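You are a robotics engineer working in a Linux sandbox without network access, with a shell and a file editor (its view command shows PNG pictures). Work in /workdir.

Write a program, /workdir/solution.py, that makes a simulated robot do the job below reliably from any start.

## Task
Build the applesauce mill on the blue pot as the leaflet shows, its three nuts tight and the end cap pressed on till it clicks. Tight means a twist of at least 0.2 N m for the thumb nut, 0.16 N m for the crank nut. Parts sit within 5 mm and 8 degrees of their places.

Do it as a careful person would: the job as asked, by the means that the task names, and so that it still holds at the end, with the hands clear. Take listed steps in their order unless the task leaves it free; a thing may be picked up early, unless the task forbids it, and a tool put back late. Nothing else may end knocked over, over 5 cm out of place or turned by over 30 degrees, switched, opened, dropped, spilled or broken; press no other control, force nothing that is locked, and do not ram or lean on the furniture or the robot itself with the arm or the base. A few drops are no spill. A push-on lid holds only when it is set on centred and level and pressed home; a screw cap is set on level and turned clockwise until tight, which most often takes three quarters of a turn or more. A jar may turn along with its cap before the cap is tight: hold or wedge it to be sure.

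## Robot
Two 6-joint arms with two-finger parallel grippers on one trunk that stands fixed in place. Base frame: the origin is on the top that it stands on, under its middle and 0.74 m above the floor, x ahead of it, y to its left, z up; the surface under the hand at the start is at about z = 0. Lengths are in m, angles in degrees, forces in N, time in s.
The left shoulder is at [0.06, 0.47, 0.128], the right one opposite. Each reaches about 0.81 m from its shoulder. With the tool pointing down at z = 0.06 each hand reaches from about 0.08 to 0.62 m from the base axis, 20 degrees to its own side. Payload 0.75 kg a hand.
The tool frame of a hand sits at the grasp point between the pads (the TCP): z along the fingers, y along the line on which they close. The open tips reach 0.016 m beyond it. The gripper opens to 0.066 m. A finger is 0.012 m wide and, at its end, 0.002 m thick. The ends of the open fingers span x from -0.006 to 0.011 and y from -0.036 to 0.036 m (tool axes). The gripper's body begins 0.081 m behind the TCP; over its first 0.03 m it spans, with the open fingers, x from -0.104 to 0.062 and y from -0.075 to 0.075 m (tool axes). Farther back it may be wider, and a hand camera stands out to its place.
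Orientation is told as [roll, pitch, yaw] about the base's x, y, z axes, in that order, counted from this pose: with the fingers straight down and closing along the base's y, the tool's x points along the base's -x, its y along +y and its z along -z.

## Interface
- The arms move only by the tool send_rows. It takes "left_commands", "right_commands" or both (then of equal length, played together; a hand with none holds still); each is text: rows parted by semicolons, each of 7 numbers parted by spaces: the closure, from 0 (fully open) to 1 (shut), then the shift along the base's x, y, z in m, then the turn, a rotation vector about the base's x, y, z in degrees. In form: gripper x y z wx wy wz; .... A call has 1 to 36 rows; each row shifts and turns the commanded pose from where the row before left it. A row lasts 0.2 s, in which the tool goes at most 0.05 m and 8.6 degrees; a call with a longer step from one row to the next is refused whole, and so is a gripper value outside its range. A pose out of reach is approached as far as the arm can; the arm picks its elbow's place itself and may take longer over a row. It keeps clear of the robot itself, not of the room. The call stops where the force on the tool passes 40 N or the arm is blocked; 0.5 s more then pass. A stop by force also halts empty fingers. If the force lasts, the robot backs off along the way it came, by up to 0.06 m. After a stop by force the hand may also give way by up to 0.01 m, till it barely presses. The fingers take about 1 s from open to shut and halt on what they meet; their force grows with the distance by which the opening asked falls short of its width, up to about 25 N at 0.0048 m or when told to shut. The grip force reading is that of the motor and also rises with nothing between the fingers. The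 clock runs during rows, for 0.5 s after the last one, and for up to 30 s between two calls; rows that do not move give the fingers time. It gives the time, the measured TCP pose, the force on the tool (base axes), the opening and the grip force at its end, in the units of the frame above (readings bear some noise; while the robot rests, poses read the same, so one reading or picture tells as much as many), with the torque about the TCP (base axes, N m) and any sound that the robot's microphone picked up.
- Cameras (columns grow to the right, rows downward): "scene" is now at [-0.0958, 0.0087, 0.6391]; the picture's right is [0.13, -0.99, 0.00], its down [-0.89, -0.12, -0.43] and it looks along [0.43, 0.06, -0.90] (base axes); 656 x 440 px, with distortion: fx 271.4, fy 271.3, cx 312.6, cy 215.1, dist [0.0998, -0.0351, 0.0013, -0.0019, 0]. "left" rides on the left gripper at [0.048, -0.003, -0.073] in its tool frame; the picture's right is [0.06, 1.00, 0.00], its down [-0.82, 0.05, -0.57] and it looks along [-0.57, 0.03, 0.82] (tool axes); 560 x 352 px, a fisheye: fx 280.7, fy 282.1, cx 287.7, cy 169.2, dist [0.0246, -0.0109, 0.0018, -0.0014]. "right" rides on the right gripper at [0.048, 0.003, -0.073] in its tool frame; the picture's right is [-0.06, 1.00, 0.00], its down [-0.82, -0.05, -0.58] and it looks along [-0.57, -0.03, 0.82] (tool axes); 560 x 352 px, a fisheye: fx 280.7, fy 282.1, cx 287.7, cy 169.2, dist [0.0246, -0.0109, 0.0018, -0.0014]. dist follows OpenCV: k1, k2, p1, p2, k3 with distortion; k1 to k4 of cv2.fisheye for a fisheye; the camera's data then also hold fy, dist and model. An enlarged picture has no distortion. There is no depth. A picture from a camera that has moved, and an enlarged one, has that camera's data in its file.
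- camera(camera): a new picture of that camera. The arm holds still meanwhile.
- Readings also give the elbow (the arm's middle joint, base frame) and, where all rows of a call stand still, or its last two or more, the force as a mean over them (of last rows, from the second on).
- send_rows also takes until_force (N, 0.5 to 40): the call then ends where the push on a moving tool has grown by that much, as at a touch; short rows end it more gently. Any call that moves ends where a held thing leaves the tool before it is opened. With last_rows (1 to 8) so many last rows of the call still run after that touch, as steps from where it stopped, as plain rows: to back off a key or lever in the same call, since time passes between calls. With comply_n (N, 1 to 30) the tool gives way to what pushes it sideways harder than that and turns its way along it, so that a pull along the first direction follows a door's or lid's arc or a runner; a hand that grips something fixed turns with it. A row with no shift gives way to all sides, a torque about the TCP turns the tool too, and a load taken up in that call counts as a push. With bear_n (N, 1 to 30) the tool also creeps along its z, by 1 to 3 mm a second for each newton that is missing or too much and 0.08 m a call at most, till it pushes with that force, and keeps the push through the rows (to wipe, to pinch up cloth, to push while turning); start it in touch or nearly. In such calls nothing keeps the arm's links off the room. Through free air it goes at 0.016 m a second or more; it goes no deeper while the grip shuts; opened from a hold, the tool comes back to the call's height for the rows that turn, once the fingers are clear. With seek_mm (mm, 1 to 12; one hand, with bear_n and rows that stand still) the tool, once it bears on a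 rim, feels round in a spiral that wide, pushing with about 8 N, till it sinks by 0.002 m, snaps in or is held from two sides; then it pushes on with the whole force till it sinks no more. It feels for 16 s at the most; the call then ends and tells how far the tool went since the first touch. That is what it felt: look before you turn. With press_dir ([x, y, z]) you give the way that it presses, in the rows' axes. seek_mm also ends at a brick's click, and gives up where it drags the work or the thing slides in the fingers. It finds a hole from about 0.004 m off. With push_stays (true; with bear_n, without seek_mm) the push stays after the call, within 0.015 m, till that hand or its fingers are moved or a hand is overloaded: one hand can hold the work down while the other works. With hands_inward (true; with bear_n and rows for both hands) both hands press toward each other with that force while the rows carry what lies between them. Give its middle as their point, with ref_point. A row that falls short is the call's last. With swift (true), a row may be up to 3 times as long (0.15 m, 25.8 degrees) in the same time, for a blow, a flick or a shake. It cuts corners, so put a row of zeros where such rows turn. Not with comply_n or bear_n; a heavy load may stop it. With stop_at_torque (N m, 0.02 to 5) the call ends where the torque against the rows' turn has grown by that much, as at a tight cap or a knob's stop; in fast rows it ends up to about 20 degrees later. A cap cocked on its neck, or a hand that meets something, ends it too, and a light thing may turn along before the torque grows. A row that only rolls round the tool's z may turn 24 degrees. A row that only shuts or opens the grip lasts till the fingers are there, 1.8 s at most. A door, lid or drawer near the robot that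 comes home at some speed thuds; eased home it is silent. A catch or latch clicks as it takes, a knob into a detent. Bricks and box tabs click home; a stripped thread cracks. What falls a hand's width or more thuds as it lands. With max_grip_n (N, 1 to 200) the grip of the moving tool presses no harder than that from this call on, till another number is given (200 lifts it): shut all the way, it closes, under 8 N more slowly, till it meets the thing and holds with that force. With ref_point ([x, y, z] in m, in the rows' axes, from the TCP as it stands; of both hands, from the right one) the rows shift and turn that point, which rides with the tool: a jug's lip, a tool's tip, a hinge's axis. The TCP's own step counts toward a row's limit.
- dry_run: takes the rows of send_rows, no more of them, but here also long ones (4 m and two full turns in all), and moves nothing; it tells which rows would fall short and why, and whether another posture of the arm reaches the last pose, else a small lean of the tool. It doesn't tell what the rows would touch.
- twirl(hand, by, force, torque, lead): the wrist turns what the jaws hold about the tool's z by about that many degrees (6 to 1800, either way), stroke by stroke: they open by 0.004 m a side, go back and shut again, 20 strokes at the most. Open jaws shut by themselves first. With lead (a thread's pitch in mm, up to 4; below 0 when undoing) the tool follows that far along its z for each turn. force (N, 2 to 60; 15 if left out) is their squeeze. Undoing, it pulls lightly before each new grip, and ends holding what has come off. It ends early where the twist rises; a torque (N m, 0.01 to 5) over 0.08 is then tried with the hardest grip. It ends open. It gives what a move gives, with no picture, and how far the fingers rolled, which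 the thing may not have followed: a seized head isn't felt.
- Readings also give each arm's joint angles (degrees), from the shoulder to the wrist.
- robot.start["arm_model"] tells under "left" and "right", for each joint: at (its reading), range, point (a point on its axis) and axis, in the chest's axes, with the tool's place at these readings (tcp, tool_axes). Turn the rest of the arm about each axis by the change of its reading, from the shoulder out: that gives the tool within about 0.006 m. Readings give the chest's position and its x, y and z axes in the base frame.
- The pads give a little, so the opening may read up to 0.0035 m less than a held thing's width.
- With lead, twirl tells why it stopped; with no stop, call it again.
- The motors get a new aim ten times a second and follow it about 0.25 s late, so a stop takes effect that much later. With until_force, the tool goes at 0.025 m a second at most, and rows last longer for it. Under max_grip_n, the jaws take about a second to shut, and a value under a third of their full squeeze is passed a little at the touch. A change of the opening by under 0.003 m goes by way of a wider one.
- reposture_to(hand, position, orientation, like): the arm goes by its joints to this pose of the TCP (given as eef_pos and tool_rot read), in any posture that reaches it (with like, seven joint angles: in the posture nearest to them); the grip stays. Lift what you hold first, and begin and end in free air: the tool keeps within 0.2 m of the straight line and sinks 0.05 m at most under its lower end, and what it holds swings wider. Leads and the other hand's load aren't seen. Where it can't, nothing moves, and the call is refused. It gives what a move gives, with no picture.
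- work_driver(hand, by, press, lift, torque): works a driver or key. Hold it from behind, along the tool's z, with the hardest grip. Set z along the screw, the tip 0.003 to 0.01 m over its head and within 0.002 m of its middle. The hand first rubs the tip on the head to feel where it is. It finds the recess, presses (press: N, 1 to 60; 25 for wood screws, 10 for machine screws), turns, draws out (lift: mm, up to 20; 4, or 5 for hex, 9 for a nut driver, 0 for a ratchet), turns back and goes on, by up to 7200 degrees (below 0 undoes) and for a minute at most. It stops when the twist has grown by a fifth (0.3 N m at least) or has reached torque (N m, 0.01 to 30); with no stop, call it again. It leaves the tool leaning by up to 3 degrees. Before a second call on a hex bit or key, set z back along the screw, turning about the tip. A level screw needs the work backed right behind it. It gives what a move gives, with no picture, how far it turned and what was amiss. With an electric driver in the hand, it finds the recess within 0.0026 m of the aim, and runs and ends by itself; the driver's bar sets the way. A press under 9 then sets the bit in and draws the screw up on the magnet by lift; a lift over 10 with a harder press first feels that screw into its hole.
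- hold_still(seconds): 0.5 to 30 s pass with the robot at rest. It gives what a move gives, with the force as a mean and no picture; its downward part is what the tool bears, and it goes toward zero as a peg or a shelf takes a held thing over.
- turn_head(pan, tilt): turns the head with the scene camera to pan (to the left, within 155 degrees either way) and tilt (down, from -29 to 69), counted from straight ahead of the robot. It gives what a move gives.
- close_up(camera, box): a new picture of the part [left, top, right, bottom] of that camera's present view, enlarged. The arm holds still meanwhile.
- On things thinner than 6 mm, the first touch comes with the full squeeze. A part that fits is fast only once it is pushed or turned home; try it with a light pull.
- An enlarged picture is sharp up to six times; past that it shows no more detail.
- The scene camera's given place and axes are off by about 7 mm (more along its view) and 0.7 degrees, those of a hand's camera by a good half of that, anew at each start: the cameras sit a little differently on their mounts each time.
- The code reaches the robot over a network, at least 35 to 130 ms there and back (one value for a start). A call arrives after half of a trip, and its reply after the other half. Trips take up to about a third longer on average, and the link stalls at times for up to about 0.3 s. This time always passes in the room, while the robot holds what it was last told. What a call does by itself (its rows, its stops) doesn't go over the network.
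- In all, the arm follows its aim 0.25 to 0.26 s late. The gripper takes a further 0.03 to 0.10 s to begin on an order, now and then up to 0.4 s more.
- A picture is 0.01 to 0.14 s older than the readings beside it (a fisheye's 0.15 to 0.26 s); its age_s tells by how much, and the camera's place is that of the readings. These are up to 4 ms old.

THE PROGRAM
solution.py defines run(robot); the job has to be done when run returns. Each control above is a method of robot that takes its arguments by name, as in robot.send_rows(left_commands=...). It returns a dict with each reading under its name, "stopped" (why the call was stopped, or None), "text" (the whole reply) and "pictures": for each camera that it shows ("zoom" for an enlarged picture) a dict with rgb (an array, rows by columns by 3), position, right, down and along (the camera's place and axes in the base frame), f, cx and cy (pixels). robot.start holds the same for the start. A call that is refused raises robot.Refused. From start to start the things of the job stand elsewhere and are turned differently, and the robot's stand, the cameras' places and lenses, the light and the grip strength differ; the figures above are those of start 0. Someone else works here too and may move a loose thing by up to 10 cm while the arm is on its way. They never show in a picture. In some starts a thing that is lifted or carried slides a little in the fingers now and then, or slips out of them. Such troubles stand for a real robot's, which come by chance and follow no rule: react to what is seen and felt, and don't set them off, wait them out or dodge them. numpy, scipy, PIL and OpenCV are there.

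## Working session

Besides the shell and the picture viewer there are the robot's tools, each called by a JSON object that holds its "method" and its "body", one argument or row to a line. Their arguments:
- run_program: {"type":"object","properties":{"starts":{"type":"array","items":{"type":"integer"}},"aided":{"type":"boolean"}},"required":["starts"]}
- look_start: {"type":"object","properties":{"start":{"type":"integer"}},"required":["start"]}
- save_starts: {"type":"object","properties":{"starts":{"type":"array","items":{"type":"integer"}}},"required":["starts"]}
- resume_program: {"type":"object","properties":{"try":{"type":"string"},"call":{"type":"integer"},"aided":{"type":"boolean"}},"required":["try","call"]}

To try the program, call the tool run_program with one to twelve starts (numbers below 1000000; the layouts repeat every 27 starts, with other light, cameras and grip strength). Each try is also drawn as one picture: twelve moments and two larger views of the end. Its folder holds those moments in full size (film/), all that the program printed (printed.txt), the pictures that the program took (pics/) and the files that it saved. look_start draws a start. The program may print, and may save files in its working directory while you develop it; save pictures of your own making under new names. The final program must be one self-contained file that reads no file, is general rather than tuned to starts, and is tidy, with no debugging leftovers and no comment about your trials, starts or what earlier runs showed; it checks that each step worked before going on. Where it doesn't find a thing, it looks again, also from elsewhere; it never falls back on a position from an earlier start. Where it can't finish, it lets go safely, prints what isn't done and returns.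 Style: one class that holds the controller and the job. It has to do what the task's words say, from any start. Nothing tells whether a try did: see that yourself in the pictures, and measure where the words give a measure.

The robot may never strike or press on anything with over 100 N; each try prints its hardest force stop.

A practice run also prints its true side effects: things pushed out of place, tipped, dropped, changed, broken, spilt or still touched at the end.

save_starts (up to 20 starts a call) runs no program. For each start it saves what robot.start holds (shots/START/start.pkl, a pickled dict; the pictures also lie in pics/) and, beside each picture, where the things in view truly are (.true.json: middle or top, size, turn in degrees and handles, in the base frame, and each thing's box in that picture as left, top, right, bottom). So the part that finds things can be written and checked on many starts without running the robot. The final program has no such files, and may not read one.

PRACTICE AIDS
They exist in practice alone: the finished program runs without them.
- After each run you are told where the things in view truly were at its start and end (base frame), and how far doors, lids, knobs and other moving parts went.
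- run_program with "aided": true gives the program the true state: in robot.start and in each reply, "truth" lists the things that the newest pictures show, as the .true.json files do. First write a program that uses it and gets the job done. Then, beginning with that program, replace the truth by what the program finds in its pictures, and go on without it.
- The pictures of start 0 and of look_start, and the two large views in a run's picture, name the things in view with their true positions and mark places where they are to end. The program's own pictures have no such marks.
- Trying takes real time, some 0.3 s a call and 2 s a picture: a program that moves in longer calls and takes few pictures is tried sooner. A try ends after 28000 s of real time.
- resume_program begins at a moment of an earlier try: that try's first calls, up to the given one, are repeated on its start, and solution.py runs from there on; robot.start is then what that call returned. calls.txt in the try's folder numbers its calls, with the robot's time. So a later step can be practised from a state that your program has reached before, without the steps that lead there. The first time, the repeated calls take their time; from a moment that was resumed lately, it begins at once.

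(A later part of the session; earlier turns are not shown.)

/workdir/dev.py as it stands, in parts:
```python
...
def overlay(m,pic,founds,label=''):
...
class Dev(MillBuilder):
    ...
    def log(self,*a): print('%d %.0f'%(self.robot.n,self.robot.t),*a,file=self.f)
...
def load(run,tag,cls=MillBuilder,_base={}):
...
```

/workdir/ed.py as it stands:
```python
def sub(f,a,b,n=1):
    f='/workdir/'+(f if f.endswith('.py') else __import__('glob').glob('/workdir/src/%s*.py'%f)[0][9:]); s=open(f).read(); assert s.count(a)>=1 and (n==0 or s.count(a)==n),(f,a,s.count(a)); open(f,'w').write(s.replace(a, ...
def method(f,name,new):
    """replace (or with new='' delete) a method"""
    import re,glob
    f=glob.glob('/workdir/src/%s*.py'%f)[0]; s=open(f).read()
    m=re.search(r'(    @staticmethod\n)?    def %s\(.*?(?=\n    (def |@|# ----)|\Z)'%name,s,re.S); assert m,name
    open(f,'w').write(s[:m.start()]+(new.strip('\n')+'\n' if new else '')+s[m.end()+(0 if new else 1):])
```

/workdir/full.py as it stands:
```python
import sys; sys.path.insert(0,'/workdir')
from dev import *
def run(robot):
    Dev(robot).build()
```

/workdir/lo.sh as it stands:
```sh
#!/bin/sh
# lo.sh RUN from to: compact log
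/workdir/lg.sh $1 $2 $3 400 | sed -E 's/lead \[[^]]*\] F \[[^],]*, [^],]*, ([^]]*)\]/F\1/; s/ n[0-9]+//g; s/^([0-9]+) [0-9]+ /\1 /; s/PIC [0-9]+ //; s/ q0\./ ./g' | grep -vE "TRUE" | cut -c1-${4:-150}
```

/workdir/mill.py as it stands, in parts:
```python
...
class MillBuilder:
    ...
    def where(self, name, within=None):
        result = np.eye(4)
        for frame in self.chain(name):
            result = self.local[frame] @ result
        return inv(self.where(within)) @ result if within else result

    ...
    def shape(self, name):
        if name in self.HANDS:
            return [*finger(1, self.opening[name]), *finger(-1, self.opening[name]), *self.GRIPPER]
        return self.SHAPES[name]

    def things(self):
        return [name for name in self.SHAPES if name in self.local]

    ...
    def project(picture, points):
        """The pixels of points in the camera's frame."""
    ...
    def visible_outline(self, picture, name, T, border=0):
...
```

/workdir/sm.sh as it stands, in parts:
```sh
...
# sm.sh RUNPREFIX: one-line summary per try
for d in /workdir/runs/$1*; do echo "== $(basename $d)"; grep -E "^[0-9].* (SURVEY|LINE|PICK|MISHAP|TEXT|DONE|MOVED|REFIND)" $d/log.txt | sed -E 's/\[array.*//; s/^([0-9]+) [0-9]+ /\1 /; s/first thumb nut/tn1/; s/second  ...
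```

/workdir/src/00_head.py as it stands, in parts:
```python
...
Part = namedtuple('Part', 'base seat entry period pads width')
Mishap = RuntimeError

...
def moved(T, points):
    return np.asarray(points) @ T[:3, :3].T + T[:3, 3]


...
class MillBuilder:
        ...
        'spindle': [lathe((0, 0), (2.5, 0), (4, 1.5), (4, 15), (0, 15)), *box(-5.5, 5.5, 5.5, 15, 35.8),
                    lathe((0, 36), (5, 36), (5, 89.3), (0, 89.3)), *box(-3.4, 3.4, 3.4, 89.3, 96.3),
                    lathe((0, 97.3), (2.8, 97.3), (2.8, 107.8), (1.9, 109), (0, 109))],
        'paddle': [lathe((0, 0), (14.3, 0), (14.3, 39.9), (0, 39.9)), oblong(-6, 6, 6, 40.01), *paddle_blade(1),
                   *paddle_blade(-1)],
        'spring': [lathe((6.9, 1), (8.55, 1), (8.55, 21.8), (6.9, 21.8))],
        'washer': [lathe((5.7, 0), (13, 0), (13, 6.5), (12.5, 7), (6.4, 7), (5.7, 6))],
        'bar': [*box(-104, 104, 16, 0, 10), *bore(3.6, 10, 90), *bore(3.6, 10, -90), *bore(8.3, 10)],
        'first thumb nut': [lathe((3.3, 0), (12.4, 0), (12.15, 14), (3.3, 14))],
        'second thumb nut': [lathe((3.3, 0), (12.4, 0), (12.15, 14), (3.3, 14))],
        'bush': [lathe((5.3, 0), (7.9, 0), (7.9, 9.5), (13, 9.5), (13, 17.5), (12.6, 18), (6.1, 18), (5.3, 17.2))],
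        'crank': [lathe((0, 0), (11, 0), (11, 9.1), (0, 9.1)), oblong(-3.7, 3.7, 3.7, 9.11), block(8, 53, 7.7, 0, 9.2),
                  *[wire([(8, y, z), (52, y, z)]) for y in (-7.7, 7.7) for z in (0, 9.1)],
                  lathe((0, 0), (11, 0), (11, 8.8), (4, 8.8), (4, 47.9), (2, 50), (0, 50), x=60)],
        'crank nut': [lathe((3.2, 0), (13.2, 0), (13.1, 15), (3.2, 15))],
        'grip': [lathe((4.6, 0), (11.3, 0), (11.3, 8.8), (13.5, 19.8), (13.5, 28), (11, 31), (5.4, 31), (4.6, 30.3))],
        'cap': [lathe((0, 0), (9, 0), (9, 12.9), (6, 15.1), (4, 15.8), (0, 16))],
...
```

```bash
cd /workdir && ls runs/036_start243 && ls runs/036_start243/st | wc -l && for d in runs/036_*; do echo "== ${d:14}"; grep -E "^[0-9]+ [0-9]+ (TR |RESULT|MISHAP)" $d/log.txt | sed -E 's/^([0-9]+) [0-9]+ /\1 /; s/first thumb nut/tn1/; s/RuntimeError//; s/yaw [-0-9.]+ //' | grep -v "RESULT.*True" | cut -c1-110 | uniq -f1; done
```

```text
ov
st
0
== 243
== 245
== 246
== 248
== 250
== 251
== 252
== 253
== 256
== 258grep: runs/036_start243/log.txt: No such file or directory
grep: runs/036_start245/log.txt: No such file or directory
grep: runs/036_start246/log.txt: No such file or directory
grep: runs/036_start248/log.txt: No such file or directory
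grep: runs/036_start250/log.txt: No such file or directory
grep: runs/036_start251/log.txt: No such file or directory
grep: runs/036_start252/log.txt: No such file or directory
grep: runs/036_start253/log.txt: No such file or directory
grep: runs/036_start256/log.txt: No such file or directory
grep: runs/036_start258/log.txt: No such file or directory
```

```bash
cd /workdir && find runs/036* -type f | head; ls runs | tail -24; ls runs/035_start255 runs/034_start214; ls runs/035_start255/st | wc -l; du -sh runs; ls; grep -c TOPPLED mill.py; cmp drop.py solution.py
```

```text
034_start228
034_start233
035_start243
035_start244
035_start245
035_start246
035_start247
035_start248
035_start249
035_start250
035_start251
035_start252
035_start253
035_start255
036_start243
036_start245
036_start246
036_start248
036_start250
036_start251
036_start252
036_start253
036_start256
036_start258
runs/034_start214:
ov
st

runs/035_start255:
ov
st
0
3.0G	runs
__pycache__
an1.py
an2.py
an3.py
an4.py
armerr.py
armerr0.pkl
armerr4.pkl
armfit.py
base.py
build.sh
dev.py
e1.py
e2.py
ed.py
fing.py
full.py
geo.py
lg.sh
lo.sh
mill.py
mont.py
ov.py
par.json
pics
plot.py
roll_head.py
runs
shapes.py
shots
sm.sh
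solution.py
src
src_025
start0
svs.py
t1.py
t2.py
t_col.py
t_gr.py
t_lf.py
t_ortho.py
t_plan.py
t_q.py
t_scan.py
t_shape.py
t_vis.py
v
vis.py
5cmp: drop.py: No such file or directory
```

```bash
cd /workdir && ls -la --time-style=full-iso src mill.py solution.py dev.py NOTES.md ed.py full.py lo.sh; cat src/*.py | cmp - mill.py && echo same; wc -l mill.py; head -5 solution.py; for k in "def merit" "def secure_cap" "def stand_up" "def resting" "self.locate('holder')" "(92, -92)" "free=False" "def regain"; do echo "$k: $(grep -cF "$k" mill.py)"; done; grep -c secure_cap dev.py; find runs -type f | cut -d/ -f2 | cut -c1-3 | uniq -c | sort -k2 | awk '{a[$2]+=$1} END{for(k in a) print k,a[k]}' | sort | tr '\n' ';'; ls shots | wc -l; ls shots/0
```

```text
-rw-r--r-- 1 agent agent   6276 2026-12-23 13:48:23.820875425 +0000 NOTES.md
-rw-r--r-- 1 agent agent  11506 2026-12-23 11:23:05.789907139 +0000 dev.py
-rw-r--r-- 1 agent agent    618 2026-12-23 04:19:59.881305606 +0000 ed.py
-rw-r--r-- 1 agent agent     99 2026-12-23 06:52:43.239355295 +0000 full.py
-rwxr-xr-x 1 agent agent    244 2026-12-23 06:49:44.753824313 +0000 lo.sh
-rw-r--r-- 1 agent agent 102980 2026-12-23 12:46:04.498101955 +0000 mill.py
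-rw-r--r-- 1 agent agent   2244 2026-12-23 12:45:41.695748767 +0000 solution.py

src:
total 124
drwxr-xr-x  2 agent agent  4096 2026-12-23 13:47:51.974744875 +0000 .
drwxr-xr-x 10 agent agent  4096 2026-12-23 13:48:23.820875425 +0000 ..
-rw-r--r--  1 agent agent 13527 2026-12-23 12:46:04.484283157 +0000 00_head.py
-rw-r--r--  1 agent agent  6160 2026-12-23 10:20:28.755508401 +0000 10_filter.py
-rw-r--r--  1 agent agent 20133 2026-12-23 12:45:19.931376110 +0000 20_vision.py
-rw-r--r--  1 agent agent  4399 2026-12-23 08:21:45.861903154 +0000 30_motion.py
-rw-r--r--  1 agent agent 10794 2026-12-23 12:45:19.934433182 +0000 40_plan.py
-rw-r--r--  1 agent agent 14959 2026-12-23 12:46:04.485760508 +0000 50_search.py
-rw-r--r--  1 agent agent 33008 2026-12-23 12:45:19.935443463 +0000 60_job.py
same
1861 mill.py
import sys; sys.path.insert(0,'/workdir')
from dev import *
class Drop(Dev):
    def tr(self,tag,name):
        self.take('scene camera')
def merit: 2
def secure_cap: 1
def stand_up: 1
def resting: 1
self.locate('holder'): 1
(92, -92): 1
free=False: 1
def regain: 1
2
002 1;004 4;005 4;006 24;007 20;008 10;009 8;010 20;011 5;012 10;013 290;014 69;015 309;016 36;017 285;018 730;019 925;020 19;021 53;022 6;023 38;024 40;025 1333;026 37;027 1974;028 1680;40
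pics
start.pkl
```

```bash
cd /workdir && cp solution.py drop.py && rm -rf runs/00[5-9]_* runs/0[12]?_* runs/03[0-6]_* && du -sh . && cat > sm.py <<'E'
import sys,glob,re
for d in sorted(glob.glob('/workdir/runs/%s*'%sys.argv[1])):
    out=[];last=None;cnt=0
    for l in open(d+'/log.txt'):
        w=l.split(None,3)
        if not l[0].isdigit() or len(w)<4: continue
        k,r=w[2],w[3].strip().replace('first thumb nut','tn1').replace('second thumb nut','tn2')
        if k=='LINE':
            n,h=r.rsplit(' ',1)
            if last==n: cnt+=1
            else: last,cnt,first=n,1,w[0]
            if cnt>1+(n in('washer','bush')):
                t='%s %s x%d@%s'%(first,n,cnt,h)
                if out and out[-1].startswith(first+' '+n+' x'): out[-1]=t
                else: out.append(t)
        elif k=='SURVEY' and (not r.startswith('[]') or w[0]!='35'): out.append(w[0]+' SURVEY '+r.split('[array')[0].split('[None')[0])
        elif k in('MISHAP','MOVED','STIR') or k=='REVIEW' and '[]' not in r: out.append(w[0]+' '+k[:3]+' '+r.replace('RuntimeError','')[:90])
        elif k=='TEXT' and 'left the tool' not in r: out.append(w[0]+' '+re.sub(r'send_rows None|hand out of reach, approached as far as the arm can','',r)[:110])
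    print(d.split('/')[-1],'; '.join(out))
E
cat > ex.py <<'E'
"""ex.py RUN n,n,.. : overlay of the expected (unfitted) outlines"""
from dev import *
ims=[]
for n in map(int,sys.argv[2].split(',')):
    m=load(sys.argv[1],n); fs=[]
    for name in m.things():
        T=m.where(name,m.pic['camera']); p=m.visible_outline(m.pic,name,T)[0] if name not in('mast',) else []
        if len(p): fs.append((name,dict(pixels=m.project(m.pic,moved(T,p)),support=np.ones(len(p)),quality=0,surprise=0)))
    im=overlay(m,m.pic,fs,str(n)); ims.append(cv2.copyMakeBorder(im,0,560-im.shape[0],0,0,0))
cv2.imwrite('v/a.jpg',np.hstack(ims))
E
cat > stash.sh <<'E'
#!/bin/sh
# moves the bulky folders of all runs out of /workdir
for d in /workdir/runs/*/; do for s in st ov pics; do
  if [ -d $d$s ] && [ ! -L $d$s ]; then t=/tmp/big/$(basename $d); mkdir -p $t; mv $d$s $t/; ln -s $t/$s $d$s; fi
done; done
E
chmod +x stash.sh
awk 'length>120{print FILENAME":"FNR": "length": "$0}' src/*.py | cut -c1-190
```

```text
122M	.
src/00_head.py:157: 121:     plate = hull([(112 * np.cos(a), 112 * np.sin(a), z) for a in np.radians(np.arange(22.5, 360, 45)) for z in (0, 8.5)])
src/00_head.py:233: 121:     SOUGHT = ('leaflet', 'other leaflet', 'bowl', 'pot', 'collar', 'sieve', 'bar', 'paddle', 'holder', 'first thumb nut',
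src/10_filter.py:20: 124:         return np.array([bearing(wrist), shoulder, elbow, bearing(rest[:2, 2]), lean(rest), bearing(rest[2, :2] * (-1, 1))])
src/20_vision.py:45: 121:                         pieces.append((points, np.cross((0, 0, 1), radial), points + lift[0] * radial + (0, 0, lift[1])))
src/20_vision.py:138: 121:         return power / (power + 0.015 ** 2) * (power / cv2.dilate(power, np.ones((3, 3)))) ** 2, cos / power, sin / power
src/20_vision.py:148: 121:             maps = np.array([cv2.GaussianBlur(cv2.dilate(e, disc), (0, 0), 0.6 * slack + 0.6) for e in picture['edges']])
src/20_vision.py:155: 121:         lines = [((pixels + o * along)[:, None] + at[:, None] * normals[:, None]).astype(np.float32) for o in (-2, 0, 2)]
src/20_vision.py:239: 121:         """Fits a known thing and, if it is there, learns from that. Tells whether it is, or None if it can't be seen."""
src/20_vision.py:289: 123:         """If a thing fits poorly, tries these changes of a frame that carries it, and keeps one that is clearly better."""
src/30_motion.py:27: 123:         return np.array([0, 0.28 - 3.4 * reach, -0.4, 0, 0, 0]), np.array([0.16, 0.25 + 1.6 * reach, 0.4, 0.12, 0.15, 0.1])
src/30_motion.py:73: 124:             posture = np.minimum(self.posture(hand, self.as_read(hand, tool)), self.JOINT_RANGE[:, 1] + (8, 4, 5, 20, 2, 6))
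src/40_plan.py:80: 121:                 for (order, x), a in itertools.product(enumerate((0, -15, 15) if name == 'bar' else (26, 34)), (0, 180)):
src/40_plan.py:106: 127:             result.append((cost + min(strains) + self.random.uniform(0, 3 * self.setbacks), grasp, places[np.argmin(strains)]))
src/40_plan.py:155: 121:             a, c = self.posture(hand, self.raised(hand, start, first)), self.posture(hand, self.raised(hand, goal, last))
src/50_search.py:43: 127:             scores.append(sum(cv2.warpPerspective(maps[b], self.table_view(picture, point) @ onto_table, size, borderValue=0.1,
src/50_search.py:48: 128:         poses = [(best[y, x], place(x, y) @ stances[which[y, x]]) for y, x in sorted(peaks, key=lambda p: -best[tuple(p)])[:40]]
src/50_search.py:59: 122:         turns = {'pot': range(0, 180, 12), 'bowl': range(0, 180, 9), 'paddle': range(0, 180, 12), 'bar': range(0, 180, 5),
src/50_search.py:63: 123:             ways += itertools.product(range(0, 360, {'spindle': 6, 'crank': 10}.get(name, 20)), self.TOPPLED.get(name, ()))
src/50_search.py:92: 126:             self.add_frame(name, None, T, self.level(name, (4, 4, 0.2), (0.3, 0.3, turn)) + spread(1, 3) * self.toppled(name))
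src/50_search.py:146: 123:             edges = np.maximum(edges, cv2.warpPerspective(cv2.dilate(steps, np.ones((3, 3))), self.table_view(tile) @ cell,
src/50_search.py:177: 123:         """Looks for missing things with the hands' cameras, first where the scene camera can't see or a thing was last."""
src/60_job.py:34: 122:             fits.append((self.fit(picture, hand, self.where(hand, camera), self.doubt(hand, camera)), self.local[camera]))
src/60_job.py:48: 144:         names = [n for n in self.things() if n in ('pot', 'holder', *self.PARTS) and norm((self.where(n) - self.where(name))[:2, 3]) < distance]
src/60_job.py:95: 121:         self.loosen(name, spread((0.7, 1.5, 0.7), (2, 2, 2 if self.PARTS[name].period else 0)), grasp @ shift(*self.PAD))
src/60_job.py:132: 122:             tilt = {'spindle': 1.2, 'paddle': 1.5, 'washer': 2, 'bush': 1, 'crank': 2, 'grip': 1, 'cap': 2}.get(name, 0.2)
src/60_job.py:173: 137:         points = points[(points[:, 2] > points[:, 2].max() - 0.012) & (norm((points - np.multiply(part.seat, MM))[:, :2], axis=1) < 0.1)]
src/60_job.py:292: 142:                 best.append((min(free[cells].min(), known[cells].min() + 0.01, 0.04) + 0.3 * min(tall[self.cells(place[None, :3, 3])][0], 0.1)
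src/60_job.py:311: 126:             places = [place @ spin(a) for place in places + self.relay_spot(name)[:60:4] for a in range(0, 360, period or 30)]
src/60_job.py:324: 123:             onward = self.best_move('left', name, [place], ends or places, (part.entry + 12) * MM, self.tilts(name)[:2])[0]
src/60_job.py:336: 128:             places = [pose((0, 0, turn + bearing(self.shoulder['left'] - spot[:3, 3])), spot[:3, 3]) @ self.resting(name, angle)
src/60_job.py:366: 122:                 hand, self.where(part.base) @ seat @ self.where(hand, name), self.gap(name), rise, relief)), spread(0, 0))
src/60_job.py:397: 124:             self.add_frame('seat', self.parent['seat'], pose((0, 0, bearing(seat[:, 0])), (0, 0, seat[2, 3])), spread(0, 0))
src/60_job.py:477: 123:         """How the right hand stops the crank from turning: nearly level, under the left hand, with the pin in its fork."""
src/60_job.py:568: 125:             self.refind(self.take('scene camera', self.around(top, 0.1)), top, 'pot', shifts, spread((15, 15, 0), (0, 0, 5)))
```

```bash
cd /workdir && ls && wc -l src/*.py && awk 'length>120' src/*.py | wc -l && cat build.sh stash.sh
```

```text
__pycache__
an1.py
an2.py
an3.py
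an4.py
armerr.py
armerr0.pkl
armerr4.pkl
armfit.py
base.py
build.sh
dev.py
drop.py
e1.py
e2.py
ed.py
ex.py
fing.py
full.py
geo.py
lg.sh
lo.sh
mill.py
mont.py
ov.py
par.json
pics
plot.py
roll_head.py
runs
shapes.py
shots
sm.py
sm.sh
solution.py
src
src_025
start0
stash.sh
svs.py
t1.py
t2.py
t_col.py
t_gr.py
t_lf.py
t_ortho.py
t_plan.py
t_q.py
t_scan.py
t_shape.py
t_vis.py
v
vis.py
   284 src/00_head.py
   115 src/10_filter.py
   327 src/20_vision.py
    84 src/30_motion.py
   181 src/40_plan.py
   248 src/50_search.py
   622 src/60_job.py
  1861 total
34
#!/bin/sh
cd /workdir && cat src/*.py > mill.py && python3 -c "import mill"
#!/bin/sh
# moves the bulky folders of all runs out of /workdir
for d in /workdir/runs/*/; do for s in st ov pics; do
  if [ -d $d$s ] && [ ! -L $d$s ]; then t=/tmp/big/$(basename $d); mkdir -p $t; mv $d$s $t/; ln -s $t/$s $d$s; fi
done; done
```

```bash
cd /workdir && cat src/00_head.py src/10_filter.py
```

```text
"""Builds the applesauce mill on the blue pot, step by step as its leaflet shows.

Every part has a small solid model. The models' outlines are fitted to the edges in the pictures, and one Kalman filter
joins these fits into the poses of the parts, of the cameras and of the hands, whose joint errors it learns on the way.
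Models are given in mm, everything else in m; angles are in degrees unless a name says otherwise.
"""
import itertools
from collections import namedtuple

import cv2
import numpy as np
from numpy.linalg import inv, norm
from scipy.spatial import ConvexHull, KDTree
from scipy.spatial.transform import Rotation

MM = 0.001

# base: the part that it goes on; seat: its place there; entry: the height over the seat where it may first touch;
# period: the turn after which it looks the same, 0 if round; pads: the heights to grip it at; width: its width there.
Part = namedtuple('Part', 'base seat entry period pads width')
Mishap = RuntimeError


def pose(turn=(0, 0, 0), at=(0, 0, 0)):
    """A rigid transform from a rotation vector and a position."""
    result = np.eye(4)
    result[:3, :3] = cv2.Rodrigues(np.radians(np.asarray(turn, float)))[0]
    result[:3, 3] = at
    return result


def shift(x=0.0, y=0.0, z=0.0):
    return pose(at=(x, y, z))


def spin(angle):
    return pose((0, 0, angle))


def twist(x):
    """The transform for a small step of three lengths and three angles in radians."""
    return pose(np.degrees(x[3:]), x[:3])


def untwist(T):
    return np.r_[T[:3, 3], Rotation.from_matrix(T[:3, :3]).as_rotvec()]


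def step_between(a, b):
    """The shift and the turn, both in the base's axes, that lead from pose a to pose b."""
    return np.r_[b[:3, 3] - a[:3, 3], Rotation.from_matrix(b[:3, :3] @ a[:3, :3].T).as_rotvec(degrees=True)]


def stepped(T, step):
    result = pose(step[3:]) @ T
    result[:3, 3] = T[:3, 3] + step[:3]
    return result


def adjoint(T):
    R = T[:3, :3]
    return np.block([[R, np.cross(np.eye(3), T[:3, 3]) @ R], [np.zeros((3, 3)), R]])


def moved(T, points):
    return np.asarray(points) @ T[:3, :3].T + T[:3, 3]


def unit(v):
    return v / (norm(v, axis=-1, keepdims=True) + 1e-12)


def bearing(v):
    return np.degrees(np.arctan2(v[1], v[0]))


def lean(T):
    return np.degrees(np.arccos(np.clip(T[2, 2], -1, 1)))


def wrapped(angle, period=360):
    return (angle + period / 2) % period - period / 2


def spread(mm, degrees):
    """The covariance of a pose from its standard deviations, each one number or three."""
    return np.diag(np.r_[np.ones(3) * mm * MM, np.radians(np.ones(3) * degrees)] ** 2)


def lathe(*profile, x=0):
    """A turned solid from its (radius, height) corners, listed anticlockwise."""
    return 'lathe', np.array(profile, float) * MM, np.array([x * MM, 0, 0])


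def wire(points):
    """Edges without a body."""
    return 'wire', np.array(points, float) * MM, None


def hull(points):
    """A convex body without edges."""
    points = np.array(points, float) * MM
    return 'hull', points, np.unique(ConvexHull(points).equations.round(7), axis=0)


def block(x0, x1, y, z0, z1):
    return hull(list(itertools.product((x0, x1), (-y, y), (z0, z1))))


def ring(radius, z, x=0):
    a = np.linspace(0, 2 * np.pi, 33)
    return wire(np.c_[x + radius * np.cos(a), radius * np.sin(a), z + 0 * a])


def bore(radius, depth, x=0):
    """The edges of a hole through a plate."""
    upper = ring(radius, depth, x)
    return [upper, ('wire', upper[1], (x * MM, radius * MM, depth * MM))]


def oblong(x0, x1, y, z):
    return wire([(x0, -y, z), (x1, -y, z), (x1, y, z), (x0, y, z), (x0, -y, z)])


def box(x0, x1, y, z0, z1):
    posts = [wire([(x, side, z0), (x, side, z1)]) for x in (x0, x1) for side in (-y, y)]
    return [block(x0, x1, y, z0, z1), oblong(x0, x1, y, z0), oblong(x0, x1, y, z1), *posts]


def pot_handle(s):
    legs = [wire([(s * 78, y, 64), (s * 93, y, 64)]) for y in (-26.9, -19.1, 19.1, 26.9)]
    bow = [wire([(s * x, -16, 64), (s * x, 16, 64)]) for x in (96.2, 104)]
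    return [*legs, *bow, block(s * 78, s * 104, 26, 60, 64)]


def bowl_lug(s):
    stud = lathe((0, 80), (2.8, 80), (2.8, 100), (2.2, 101), (0, 101), x=s * 90)
    edge = wire([(s * 78, -16, 80), (s * 104, -16, 80), (s * 104, 16, 80), (s * 78, 16, 80)])
    return [block(s * 77, s * 104, 16, 76.5, 80), block(s * 77, s * 81, 16, 79, 80.6), edge, stud]


def paddle_blade(s):
    a = np.radians(np.r_[0, np.linspace(0, 90, 13), 90])
    r = np.r_[14.3, [45.2] * 13, 14.3]
    edge = np.c_[s * r * np.cos(a), s * r * np.sin(a), 2.9 + 16.8 * a / a[-1]]
    slices = [np.vstack([edge[i:i + 4], edge[[i, i + 3]] * (0.3, 0.3, 1)]) for i in (1, 4, 7, 10)]
    return [wire(edge), *[hull(np.vstack([p - (0, 0, 0.8), p - (0, 0, 2.5)])) for p in slices]]


def board():
    return [wire([(0, 210, 2), (153, 210, 265), (153, -210, 265), (0, -210, 2), (0, 210, 2)]),
            hull([(x, y, z) for x, z in ((1, 0), (154, 265), (193, 0)) for y in (-209, 209)])]


def arm_base():
    """The foot of an arm. Parts may lie partly under its plate, which therefore only screens the view."""
    plate = hull([(112 * np.cos(a), 112 * np.sin(a), z) for a in np.radians(np.arange(22.5, 360, 45)) for z in (0, 8.5)])
    return [lathe((0, 0), (92, 0), (92, 5), (76, 6), (72, 75), (48, 76), (48, 150), (0, 150)), ('screen', *plate[1:])]


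def finger(s, opening):
    def placed(points):
        return [(x, s * (opening / MM / 2 + y), z) for x, y, z in points]

    edge = [(16.6, 20, -25), (8.6, 1.6, 16), (8.6, -0.1, 16), (-1.4, -0.1, 16), (-20, 5.1, -35)]
    tip = edge + [(-1.4, 1.6, 16), (-17, 20, -25), (18.5, 5.1, -35)]
    root = [(x, y, z) for x in (-21, 20) for y, z in ((5, -35), (21, -25), (33, -38), (33, -81), (8, -81))]
    return [wire(placed(edge)), hull(placed(tip)), hull(placed(root))]


class MillBuilder:
    """The controller and the job."""

    SHAPES = {
        'pot': [lathe((0, 0), (74, 0), (77, 3.2), (77, 79.7), (73.5, 79.7), (0, 5)),
                *pot_handle(1), *pot_handle(-1)],
        'collar': [lathe((53.7, 0), (71, 0), (71, 6.3), (82.1, 6.3), (82.1, 17.8), (53.7, 17.8))],
        'bowl': [lathe((41.1, 0), (53.4, 0), (53.4, 18), (60, 18), (60, 20.2), (54.8, 20.2), (78, 77), (79.3, 77),
                       (79.3, 80), (75, 80), (49.3, 13), (49.3, 4), (41.1, 4)), *bowl_lug(1), *bowl_lug(-1)],
        'sieve': [lathe((0, 0), (47.5, 0), (47.5, 2.4), (9.9, 2.4), (9.9, 21.7), (6.1, 21.7), (4.4, 19.6), (4.4, 4),
                        (0, 4))],
        'holder': box(-28, 28, 28, 0, 20),
        'finished mill': [lathe((0, 0), (100, 0), (100, 175), (0, 200))],
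        'left base': arm_base(),
        'right base': arm_base(),
        'mast': [lathe((0, 0), (55, 0), (55, 45), (42, 45), (42, 95), (0, 95)),
                 hull([(x - 0.25 * z, y, 95 + z) for x in (-18, 18) for y in (-18, 18) for z in (0, 480)])],
        'leaflet': board(),
        'other leaflet': board(),
        'spindle': [lathe((0, 0), (2.5, 0), (4, 1.5), (4, 15), (0, 15)), *box(-5.5, 5.5, 5.5, 15, 35.8),
                    lathe((0, 36), (5, 36), (5, 89.3), (0, 89.3)), *box(-3.4, 3.4, 3.4, 89.3, 96.3),
                    lathe((0, 97.3), (2.8, 97.3), (2.8, 107.8), (1.9, 109), (0, 109))],
        'paddle': [lathe((0, 0), (14.3, 0), (14.3, 39.9), (0, 39.9)), oblong(-6, 6, 6, 40.01), *paddle_blade(1),
                   *paddle_blade(-1)],
        'spring': [lathe((6.9, 1), (8.55, 1), (8.55, 21.8), (6.9, 21.8))],
        'washer': [lathe((5.7, 0), (13, 0), (13, 6.5), (12.5, 7), (6.4, 7), (5.7, 6))],
        'bar': [*box(-104, 104, 16, 0, 10), *bore(3.6, 10, 90), *bore(3.6, 10, -90), *bore(8.3, 10)],
        'first thumb nut': [lathe((3.3, 0), (12.4, 0), (12.15, 14), (3.3, 14))],
        'second thumb nut': [lathe((3.3, 0), (12.4, 0), (12.15, 14), (3.3, 14))],
        'bush': [lathe((5.3, 0), (7.9, 0), (7.9, 9.5), (13, 9.5), (13, 17.5), (12.6, 18), (6.1, 18), (5.3, 17.2))],
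        'crank': [lathe((0, 0), (11, 0), (11, 9.1), (0, 9.1)), oblong(-3.7, 3.7, 3.7, 9.11), block(8, 53, 7.7, 0, 9.2),
                  *[wire([(8, y, z), (52, y, z)]) for y in (-7.7, 7.7) for z in (0, 9.1)],
                  lathe((0, 0), (11, 0), (11, 8.8), (4, 8.8), (4, 47.9), (2, 50), (0, 50), x=60)],
        'crank nut': [lathe((3.2, 0), (13.2, 0), (13.1, 15), (3.2, 15))],
        'grip': [lathe((4.6, 0), (11.3, 0), (11.3, 8.8), (13.5, 19.8), (13.5, 28), (11, 31), (5.4, 31), (4.6, 30.3))],
        'cap': [lathe((0, 0), (9, 0), (9, 12.9), (6, 15.1), (4, 15.8), (0, 16))],
    }
    # The leaflet's steps, in their order.
    PARTS = {
        'collar': Part('pot', (0, 0, 73.5), 6, 0, (12,), 28.6),
        'bowl': Part('collar', (0, 0, 0), 18, 180, (55,), 3),
        'sieve': Part('bowl', (0, 0, 4), 10, 0, (11,), 19.8),
        'spindle': Part('sieve', (0, 0, 6), 16, 90, (72, 84), 10),
        'paddle': Part('spindle', (0, 0, -2), 111, 180, (30,), 28.6),
        'spring': Part('spindle', (0, 0, 38), 71, 0, (13,), 18),
        'washer': Part('spindle', (0, 0, 61), 48, 0, (5,), 26),
        'bar': Part('bowl', (0, 0, 80), 39, 180, (5.5,), 32),
        'first thumb nut': Part('bowl', (90, 0, 90), 11, 0, (7,), 24.5),
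        'second thumb nut': Part('bowl', (-90, 0, 90), 11, 0, (7,), 24.5),
        'bush': Part('spindle', (0, 0, 70.5), 39, 0, (15,), 26),
        'crank': Part('spindle', (0, 0, 89), 20, 360, (5.5,), 15.6),
        'crank nut': Part('spindle', (0, 0, 98.6), 11, 0, (8,), 26.2),
        'grip': Part('crank', (60, 0, 9), 41, 0, (23,), 27),
        'cap': Part('crank', (60, 0, 41), 9, 0, (7,), 18),
    }
    TORQUES = {'first thumb nut': 0.2, 'second thumb nut': 0.2, 'crank nut': 0.16}
    # A nut starts so many mm, and as many turns, above its seat.
    THREAD = 6
    # The leans with which a part that has fallen over comes to rest.
    TOPPLED = {'spindle': (90, 102), 'spring': (90,), 'first thumb nut': (90,), 'second thumb nut': (90,),
               'bush': (62, 90, 180), 'crank': (92, -92), 'crank nut': (90,), 'grip': (84,), 'cap': (90,)}
    # What is looked for, the plainest things first.
    SOUGHT = ('leaflet', 'other leaflet', 'bowl', 'pot', 'collar', 'sieve', 'bar', 'paddle', 'holder', 'first thumb nut',
              'second thumb nut', 'washer', 'bush', 'crank nut', 'grip', 'cap', 'crank', 'spring')
    # Log lightness against the picture, log red over green and log blue over green; then how much each may vary.
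    COLOURS = {
        ('paddle', 'first thumb nut', 'second thumb nut', 'cap'): ((-0.3, 0.85, -0.08), (0.6, 0.25, 0.15)),
        ('washer',): ((-0.5, 0.24, -0.9), (0.7, 0.15, 0.25)),
        ('collar', 'bar', 'crank nut'): ((-0.65, -0.06, 0.08), (0.45, 0.12, 0.15)),
        ('bush', 'leaflet', 'other leaflet'): ((0.55, 0, 0), (0.35, 0.12, 0.15)),
        ('grip', 'holder'): ((0, 0.22, -0.28), (0.5, 0.18, 0.24)),
        ('pot', 'bowl', 'sieve', 'spindle', 'spring', 'crank'): ((0, 0.05, -0.05), (0.5, 0.15, 0.2)),
    }
    # The gripper's rail, its camera, its motor and the housing on its far side.
    GRIPPER = [block(-24, 22, 76, -112, -81), block(42, 64, 11, -92, -72), block(-28, 28, 28, -225, -112),
               block(-106, -24, 24, -145, -90)]
    HANDS = ('left', 'right')
    UPPER_ARM, FOREARM, WRIST = 0.30594, 0.3, 0.1997
    JOINT_RANGE = np.array([(-165, 165), (-45, 76), (14, 160), (-150, 150), (15, 123), (-168, 168)])
    JOINT_ERRORS = (1.5, 1.5, 1.5, 2.5, 1.5, 2.5, 0.5, 0.5, 0.5)
    WIDEST = 0.066
    DOWN = pose((0, 180, 0))
    PAD = np.array([0.002, 0, 0.012])
    TILTS = (0, 15, 30, 45, 60, -15, -30, -40)
    TABLE = np.array([(-0.03, -0.58), (0.74, 0.62)])
    MAP, CELL, MAP_CORNER = (330, 500), 0.004, np.array([-0.4, -1.0])

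    def __init__(self, robot):
        start = robot.start
        self.robot, self.random = robot, np.random.default_rng(0)
        self.parent, self.local, self.slot, self.errors, self.cov = {}, {}, {}, {}, np.zeros((0, 0))
        self.lens = {word + ' camera': picture for word, picture in start['pictures'].items()}
        self.shoulder = {h: np.add(start['chest position'], start['arm_model'][h]['point'][1]) for h in self.HANDS}
        self.read = {h: self.reading(start, h) for h in self.HANDS}
        self.aim = {h: self.posture(h, self.read[h]) for h in self.HANDS}
        self.droop = {h: np.zeros(6) for h in self.HANDS}
        self.closure = {h: 0.0 for h in self.HANDS}
        self.opening = {h: start[h + '_opening'] for h in self.HANDS}
        self.joints = {h: start[h + '_joint angles'] for h in self.HANDS}
        self.given_mount = {h: inv(self.read[h]) @ self.given_pose(start['pictures'][h]) for h in self.HANDS}
        self.skins = {name: self.skin(shape, 0.003) for name, shape in self.SHAPES.items()}
        self.body = self.skin(self.GRIPPER, 0.012)
        self.finger = self.skin(finger(1, 0), 0.006)
        self.unknown = np.zeros(self.MAP, np.float32)
        self.origin, self.misses, self.setbacks = {}, [], 0
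        self.thread, self.clicked = dict.fromkeys(self.TORQUES, self.THREAD), False
        self.add_frame('mast', None, np.eye(4), spread(0, 0))
        for hand in self.HANDS:
            self.add_frame(hand + ' base', None, shift(*self.shoulder[hand][:2]), spread(0, 0))
            self.errors[hand + ' arm'] = np.zeros(9)
            self.add_frame(hand + ' arm', None, self.read[hand], np.diag(np.radians(self.JOINT_ERRORS) ** 2))
            self.add_frame(hand, hand + ' arm', np.eye(4), spread(0.8, 0.2))
            self.add_frame(hand + ' camera', hand, self.given_mount[hand], spread(5, 0.4))

    # ---- Kinematics. A posture is six angles: swivel, shoulder, elbow, forearm roll, wrist bend and tool roll. ----

    def links(self, hand, posture):
        """The frames at the shoulder, the elbow, the wrist and the tool."""
        swivel, shoulder, elbow, roll, bend, tool_roll = posture
        frames = [pose((0, 0, swivel), self.shoulder[hand]) @ pose((0, shoulder, 0))]
        frames.append(frames[0] @ pose((0, elbow, 0), (0, 0, self.UPPER_ARM)))
        frames.append(frames[1] @ pose((0, 0, roll), (0, 0, self.FOREARM)) @ pose((0, bend, 0)))
        frames.append(frames[2] @ pose((0, 0, tool_roll), (0, 0, self.WRIST)))
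        return frames

    def posture(self, hand, tool):
        """The elbow-up posture for a tool pose; out of reach, its elbow is straight."""
        a, b = self.UPPER_ARM, self.FOREARM
        wrist = tool[:3, 3] - self.WRIST * tool[:3, 2] - self.shoulder[hand]
        elbow = np.arccos(np.clip((wrist @ wrist - a * a - b * b) / (2 * a * b), -1, 1))
        shoulder = np.arccos(wrist[2] / norm(wrist)) - np.arctan2(b * np.sin(elbow), a + b * np.cos(elbow))
        shoulder, elbow = np.degrees([shoulder, elbow])
        rest = inv(spin(bearing(wrist)) @ pose((0, shoulder + elbow, 0))) @ tool
        return np.array([bearing(wrist), shoulder, elbow, bearing(rest[:2, 2]), lean(rest), bearing(rest[2, :2] * (-1, 1))])

    def joint_room(self, posture):
        """How far each joint is from the nearer end of its range."""
        return np.minimum(posture - self.JOINT_RANGE[:, 0], self.JOINT_RANGE[:, 1] - posture)

    def true_tool(self, hand, read, errors):
        """The tool's pose for a read one, given six joint offsets and three sags in radians."""
        posture = self.posture(hand, read)
        sag = np.sin(np.radians(np.cumsum(posture[[1, 2, 4]]))) * errors[6:]
        return self.links(hand, posture + np.degrees(errors[:6] + [0, sag[0], sag[1], 0, sag[2], 0]))[3]

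    def as_read(self, hand, tool):
        """What the robot would read with the hand truly at this pose."""
        goal, read = tool @ inv(self.local[hand]), tool
        for _ in range(4):
            read = self.links(hand, self.posture(hand, read))[3]
            read = read @ inv(self.true_tool(hand, read, self.errors[hand + ' arm'])) @ goal
        return read

    # ---- The filter: a tree of frames, each with an uncertain pose in its parent. None is the base frame. ----

    def add_frame(self, name, parent, local, covariance):
        """Adds a frame, or forgets all that was known of it."""
        if name not in self.slot:
            self.slot[name] = slice(len(self.cov), len(self.cov) + len(covariance))
            self.cov = np.pad(self.cov, (0, len(covariance)))
        slot = self.slot[name]
        self.parent[name], self.local[name] = parent, local
        self.cov[slot, :] = self.cov[:, slot] = 0
        self.cov[slot, slot] = covariance

    def chain(self, name):
        return [name] + self.chain(self.parent[name]) if name else []

    def where(self, name, within=None):
        result = np.eye(4)
        for frame in self.chain(name):
            result = self.local[frame] @ result
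        return inv(self.where(within)) @ result if within else result

    def sensitivity(self, name, within):
        """How a frame's pose within another one changes with the state, in its own axes."""
        result, here = np.zeros((6, len(self.cov))), inv(self.where(name))
        for sign, start in ((1, name), (-1, within)):
            for frame in self.chain(start):
                effect = sign * adjoint(here @ self.where(frame))
                if frame in self.errors:
                    hand, back = frame.split()[0], inv(self.local[frame])
                    nudged = [self.true_tool(hand, self.read[hand], self.errors[frame] + e) for e in 1e-5 * np.eye(9)]
                    effect = effect @ np.array([untwist(back @ T) / 1e-5 for T in nudged]).T
                result[:, self.slot[frame]] += effect
        return result

    def doubt(self, name, within):
        J = self.sensitivity(name, within)
        return J @ self.cov @ J.T + spread(0.02, 0.02)

    def learn(self, name, within, information, pull):
        """Takes in a measurement of one frame within another, given in information form."""
        J = self.sensitivity(name, within)
        gain = self.cov @ J.T @ inv(np.eye(6) + information @ J @ self.cov @ J.T)
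        change = gain @ pull
        self.cov = self.cov - gain @ information @ J @ self.cov
        self.cov = (self.cov + self.cov.T) / 2
        for frame in self.local:
            if frame in self.errors:
                hand = frame.split()[0]
                self.errors[frame] = self.errors[frame] + change[self.slot[frame]]
                self.local[frame] = self.true_tool(hand, self.read[hand], self.errors[frame])
            else:
                self.local[frame] = self.local[frame] @ twist(change[self.slot[frame]])

    def loosen(self, name, covariance, pivot=np.eye(4)):
        """Allows for an unknown motion about a pivot, which is given in the frame itself."""
        self.cov[self.slot[name], self.slot[name]] += adjoint(pivot) @ covariance @ adjoint(pivot).T

    def attach(self, name, parent):
        """From now on the frame moves with another parent."""
        change = np.eye(len(self.cov))
        change[self.slot[name]] = self.sensitivity(name, parent)
        self.local[name], self.parent[name] = self.where(name, parent), parent
        self.cov = change @ self.cov @ change.T

    def track(self, hand, read):
        """Follows a new reading. The hand's small error beyond the joint model fades as the arm moves on."""
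        step = step_between(self.read[hand], read)
        kept = np.exp(-(norm(step[:3]) + 0.003 * norm(step[3:]) + 0.002) / 0.2)
        slot = self.slot[hand]
        self.cov[slot, :] *= kept
        self.cov[:, slot] *= kept
        self.cov[slot, slot] += (1 - kept ** 2) * spread(0.8, 0.2)
        self.local[hand] = twist(kept * untwist(self.local[hand]))
        self.read[hand] = read
        self.local[hand + ' arm'] = self.true_tool(hand, read, self.errors[hand + ' arm'])
```

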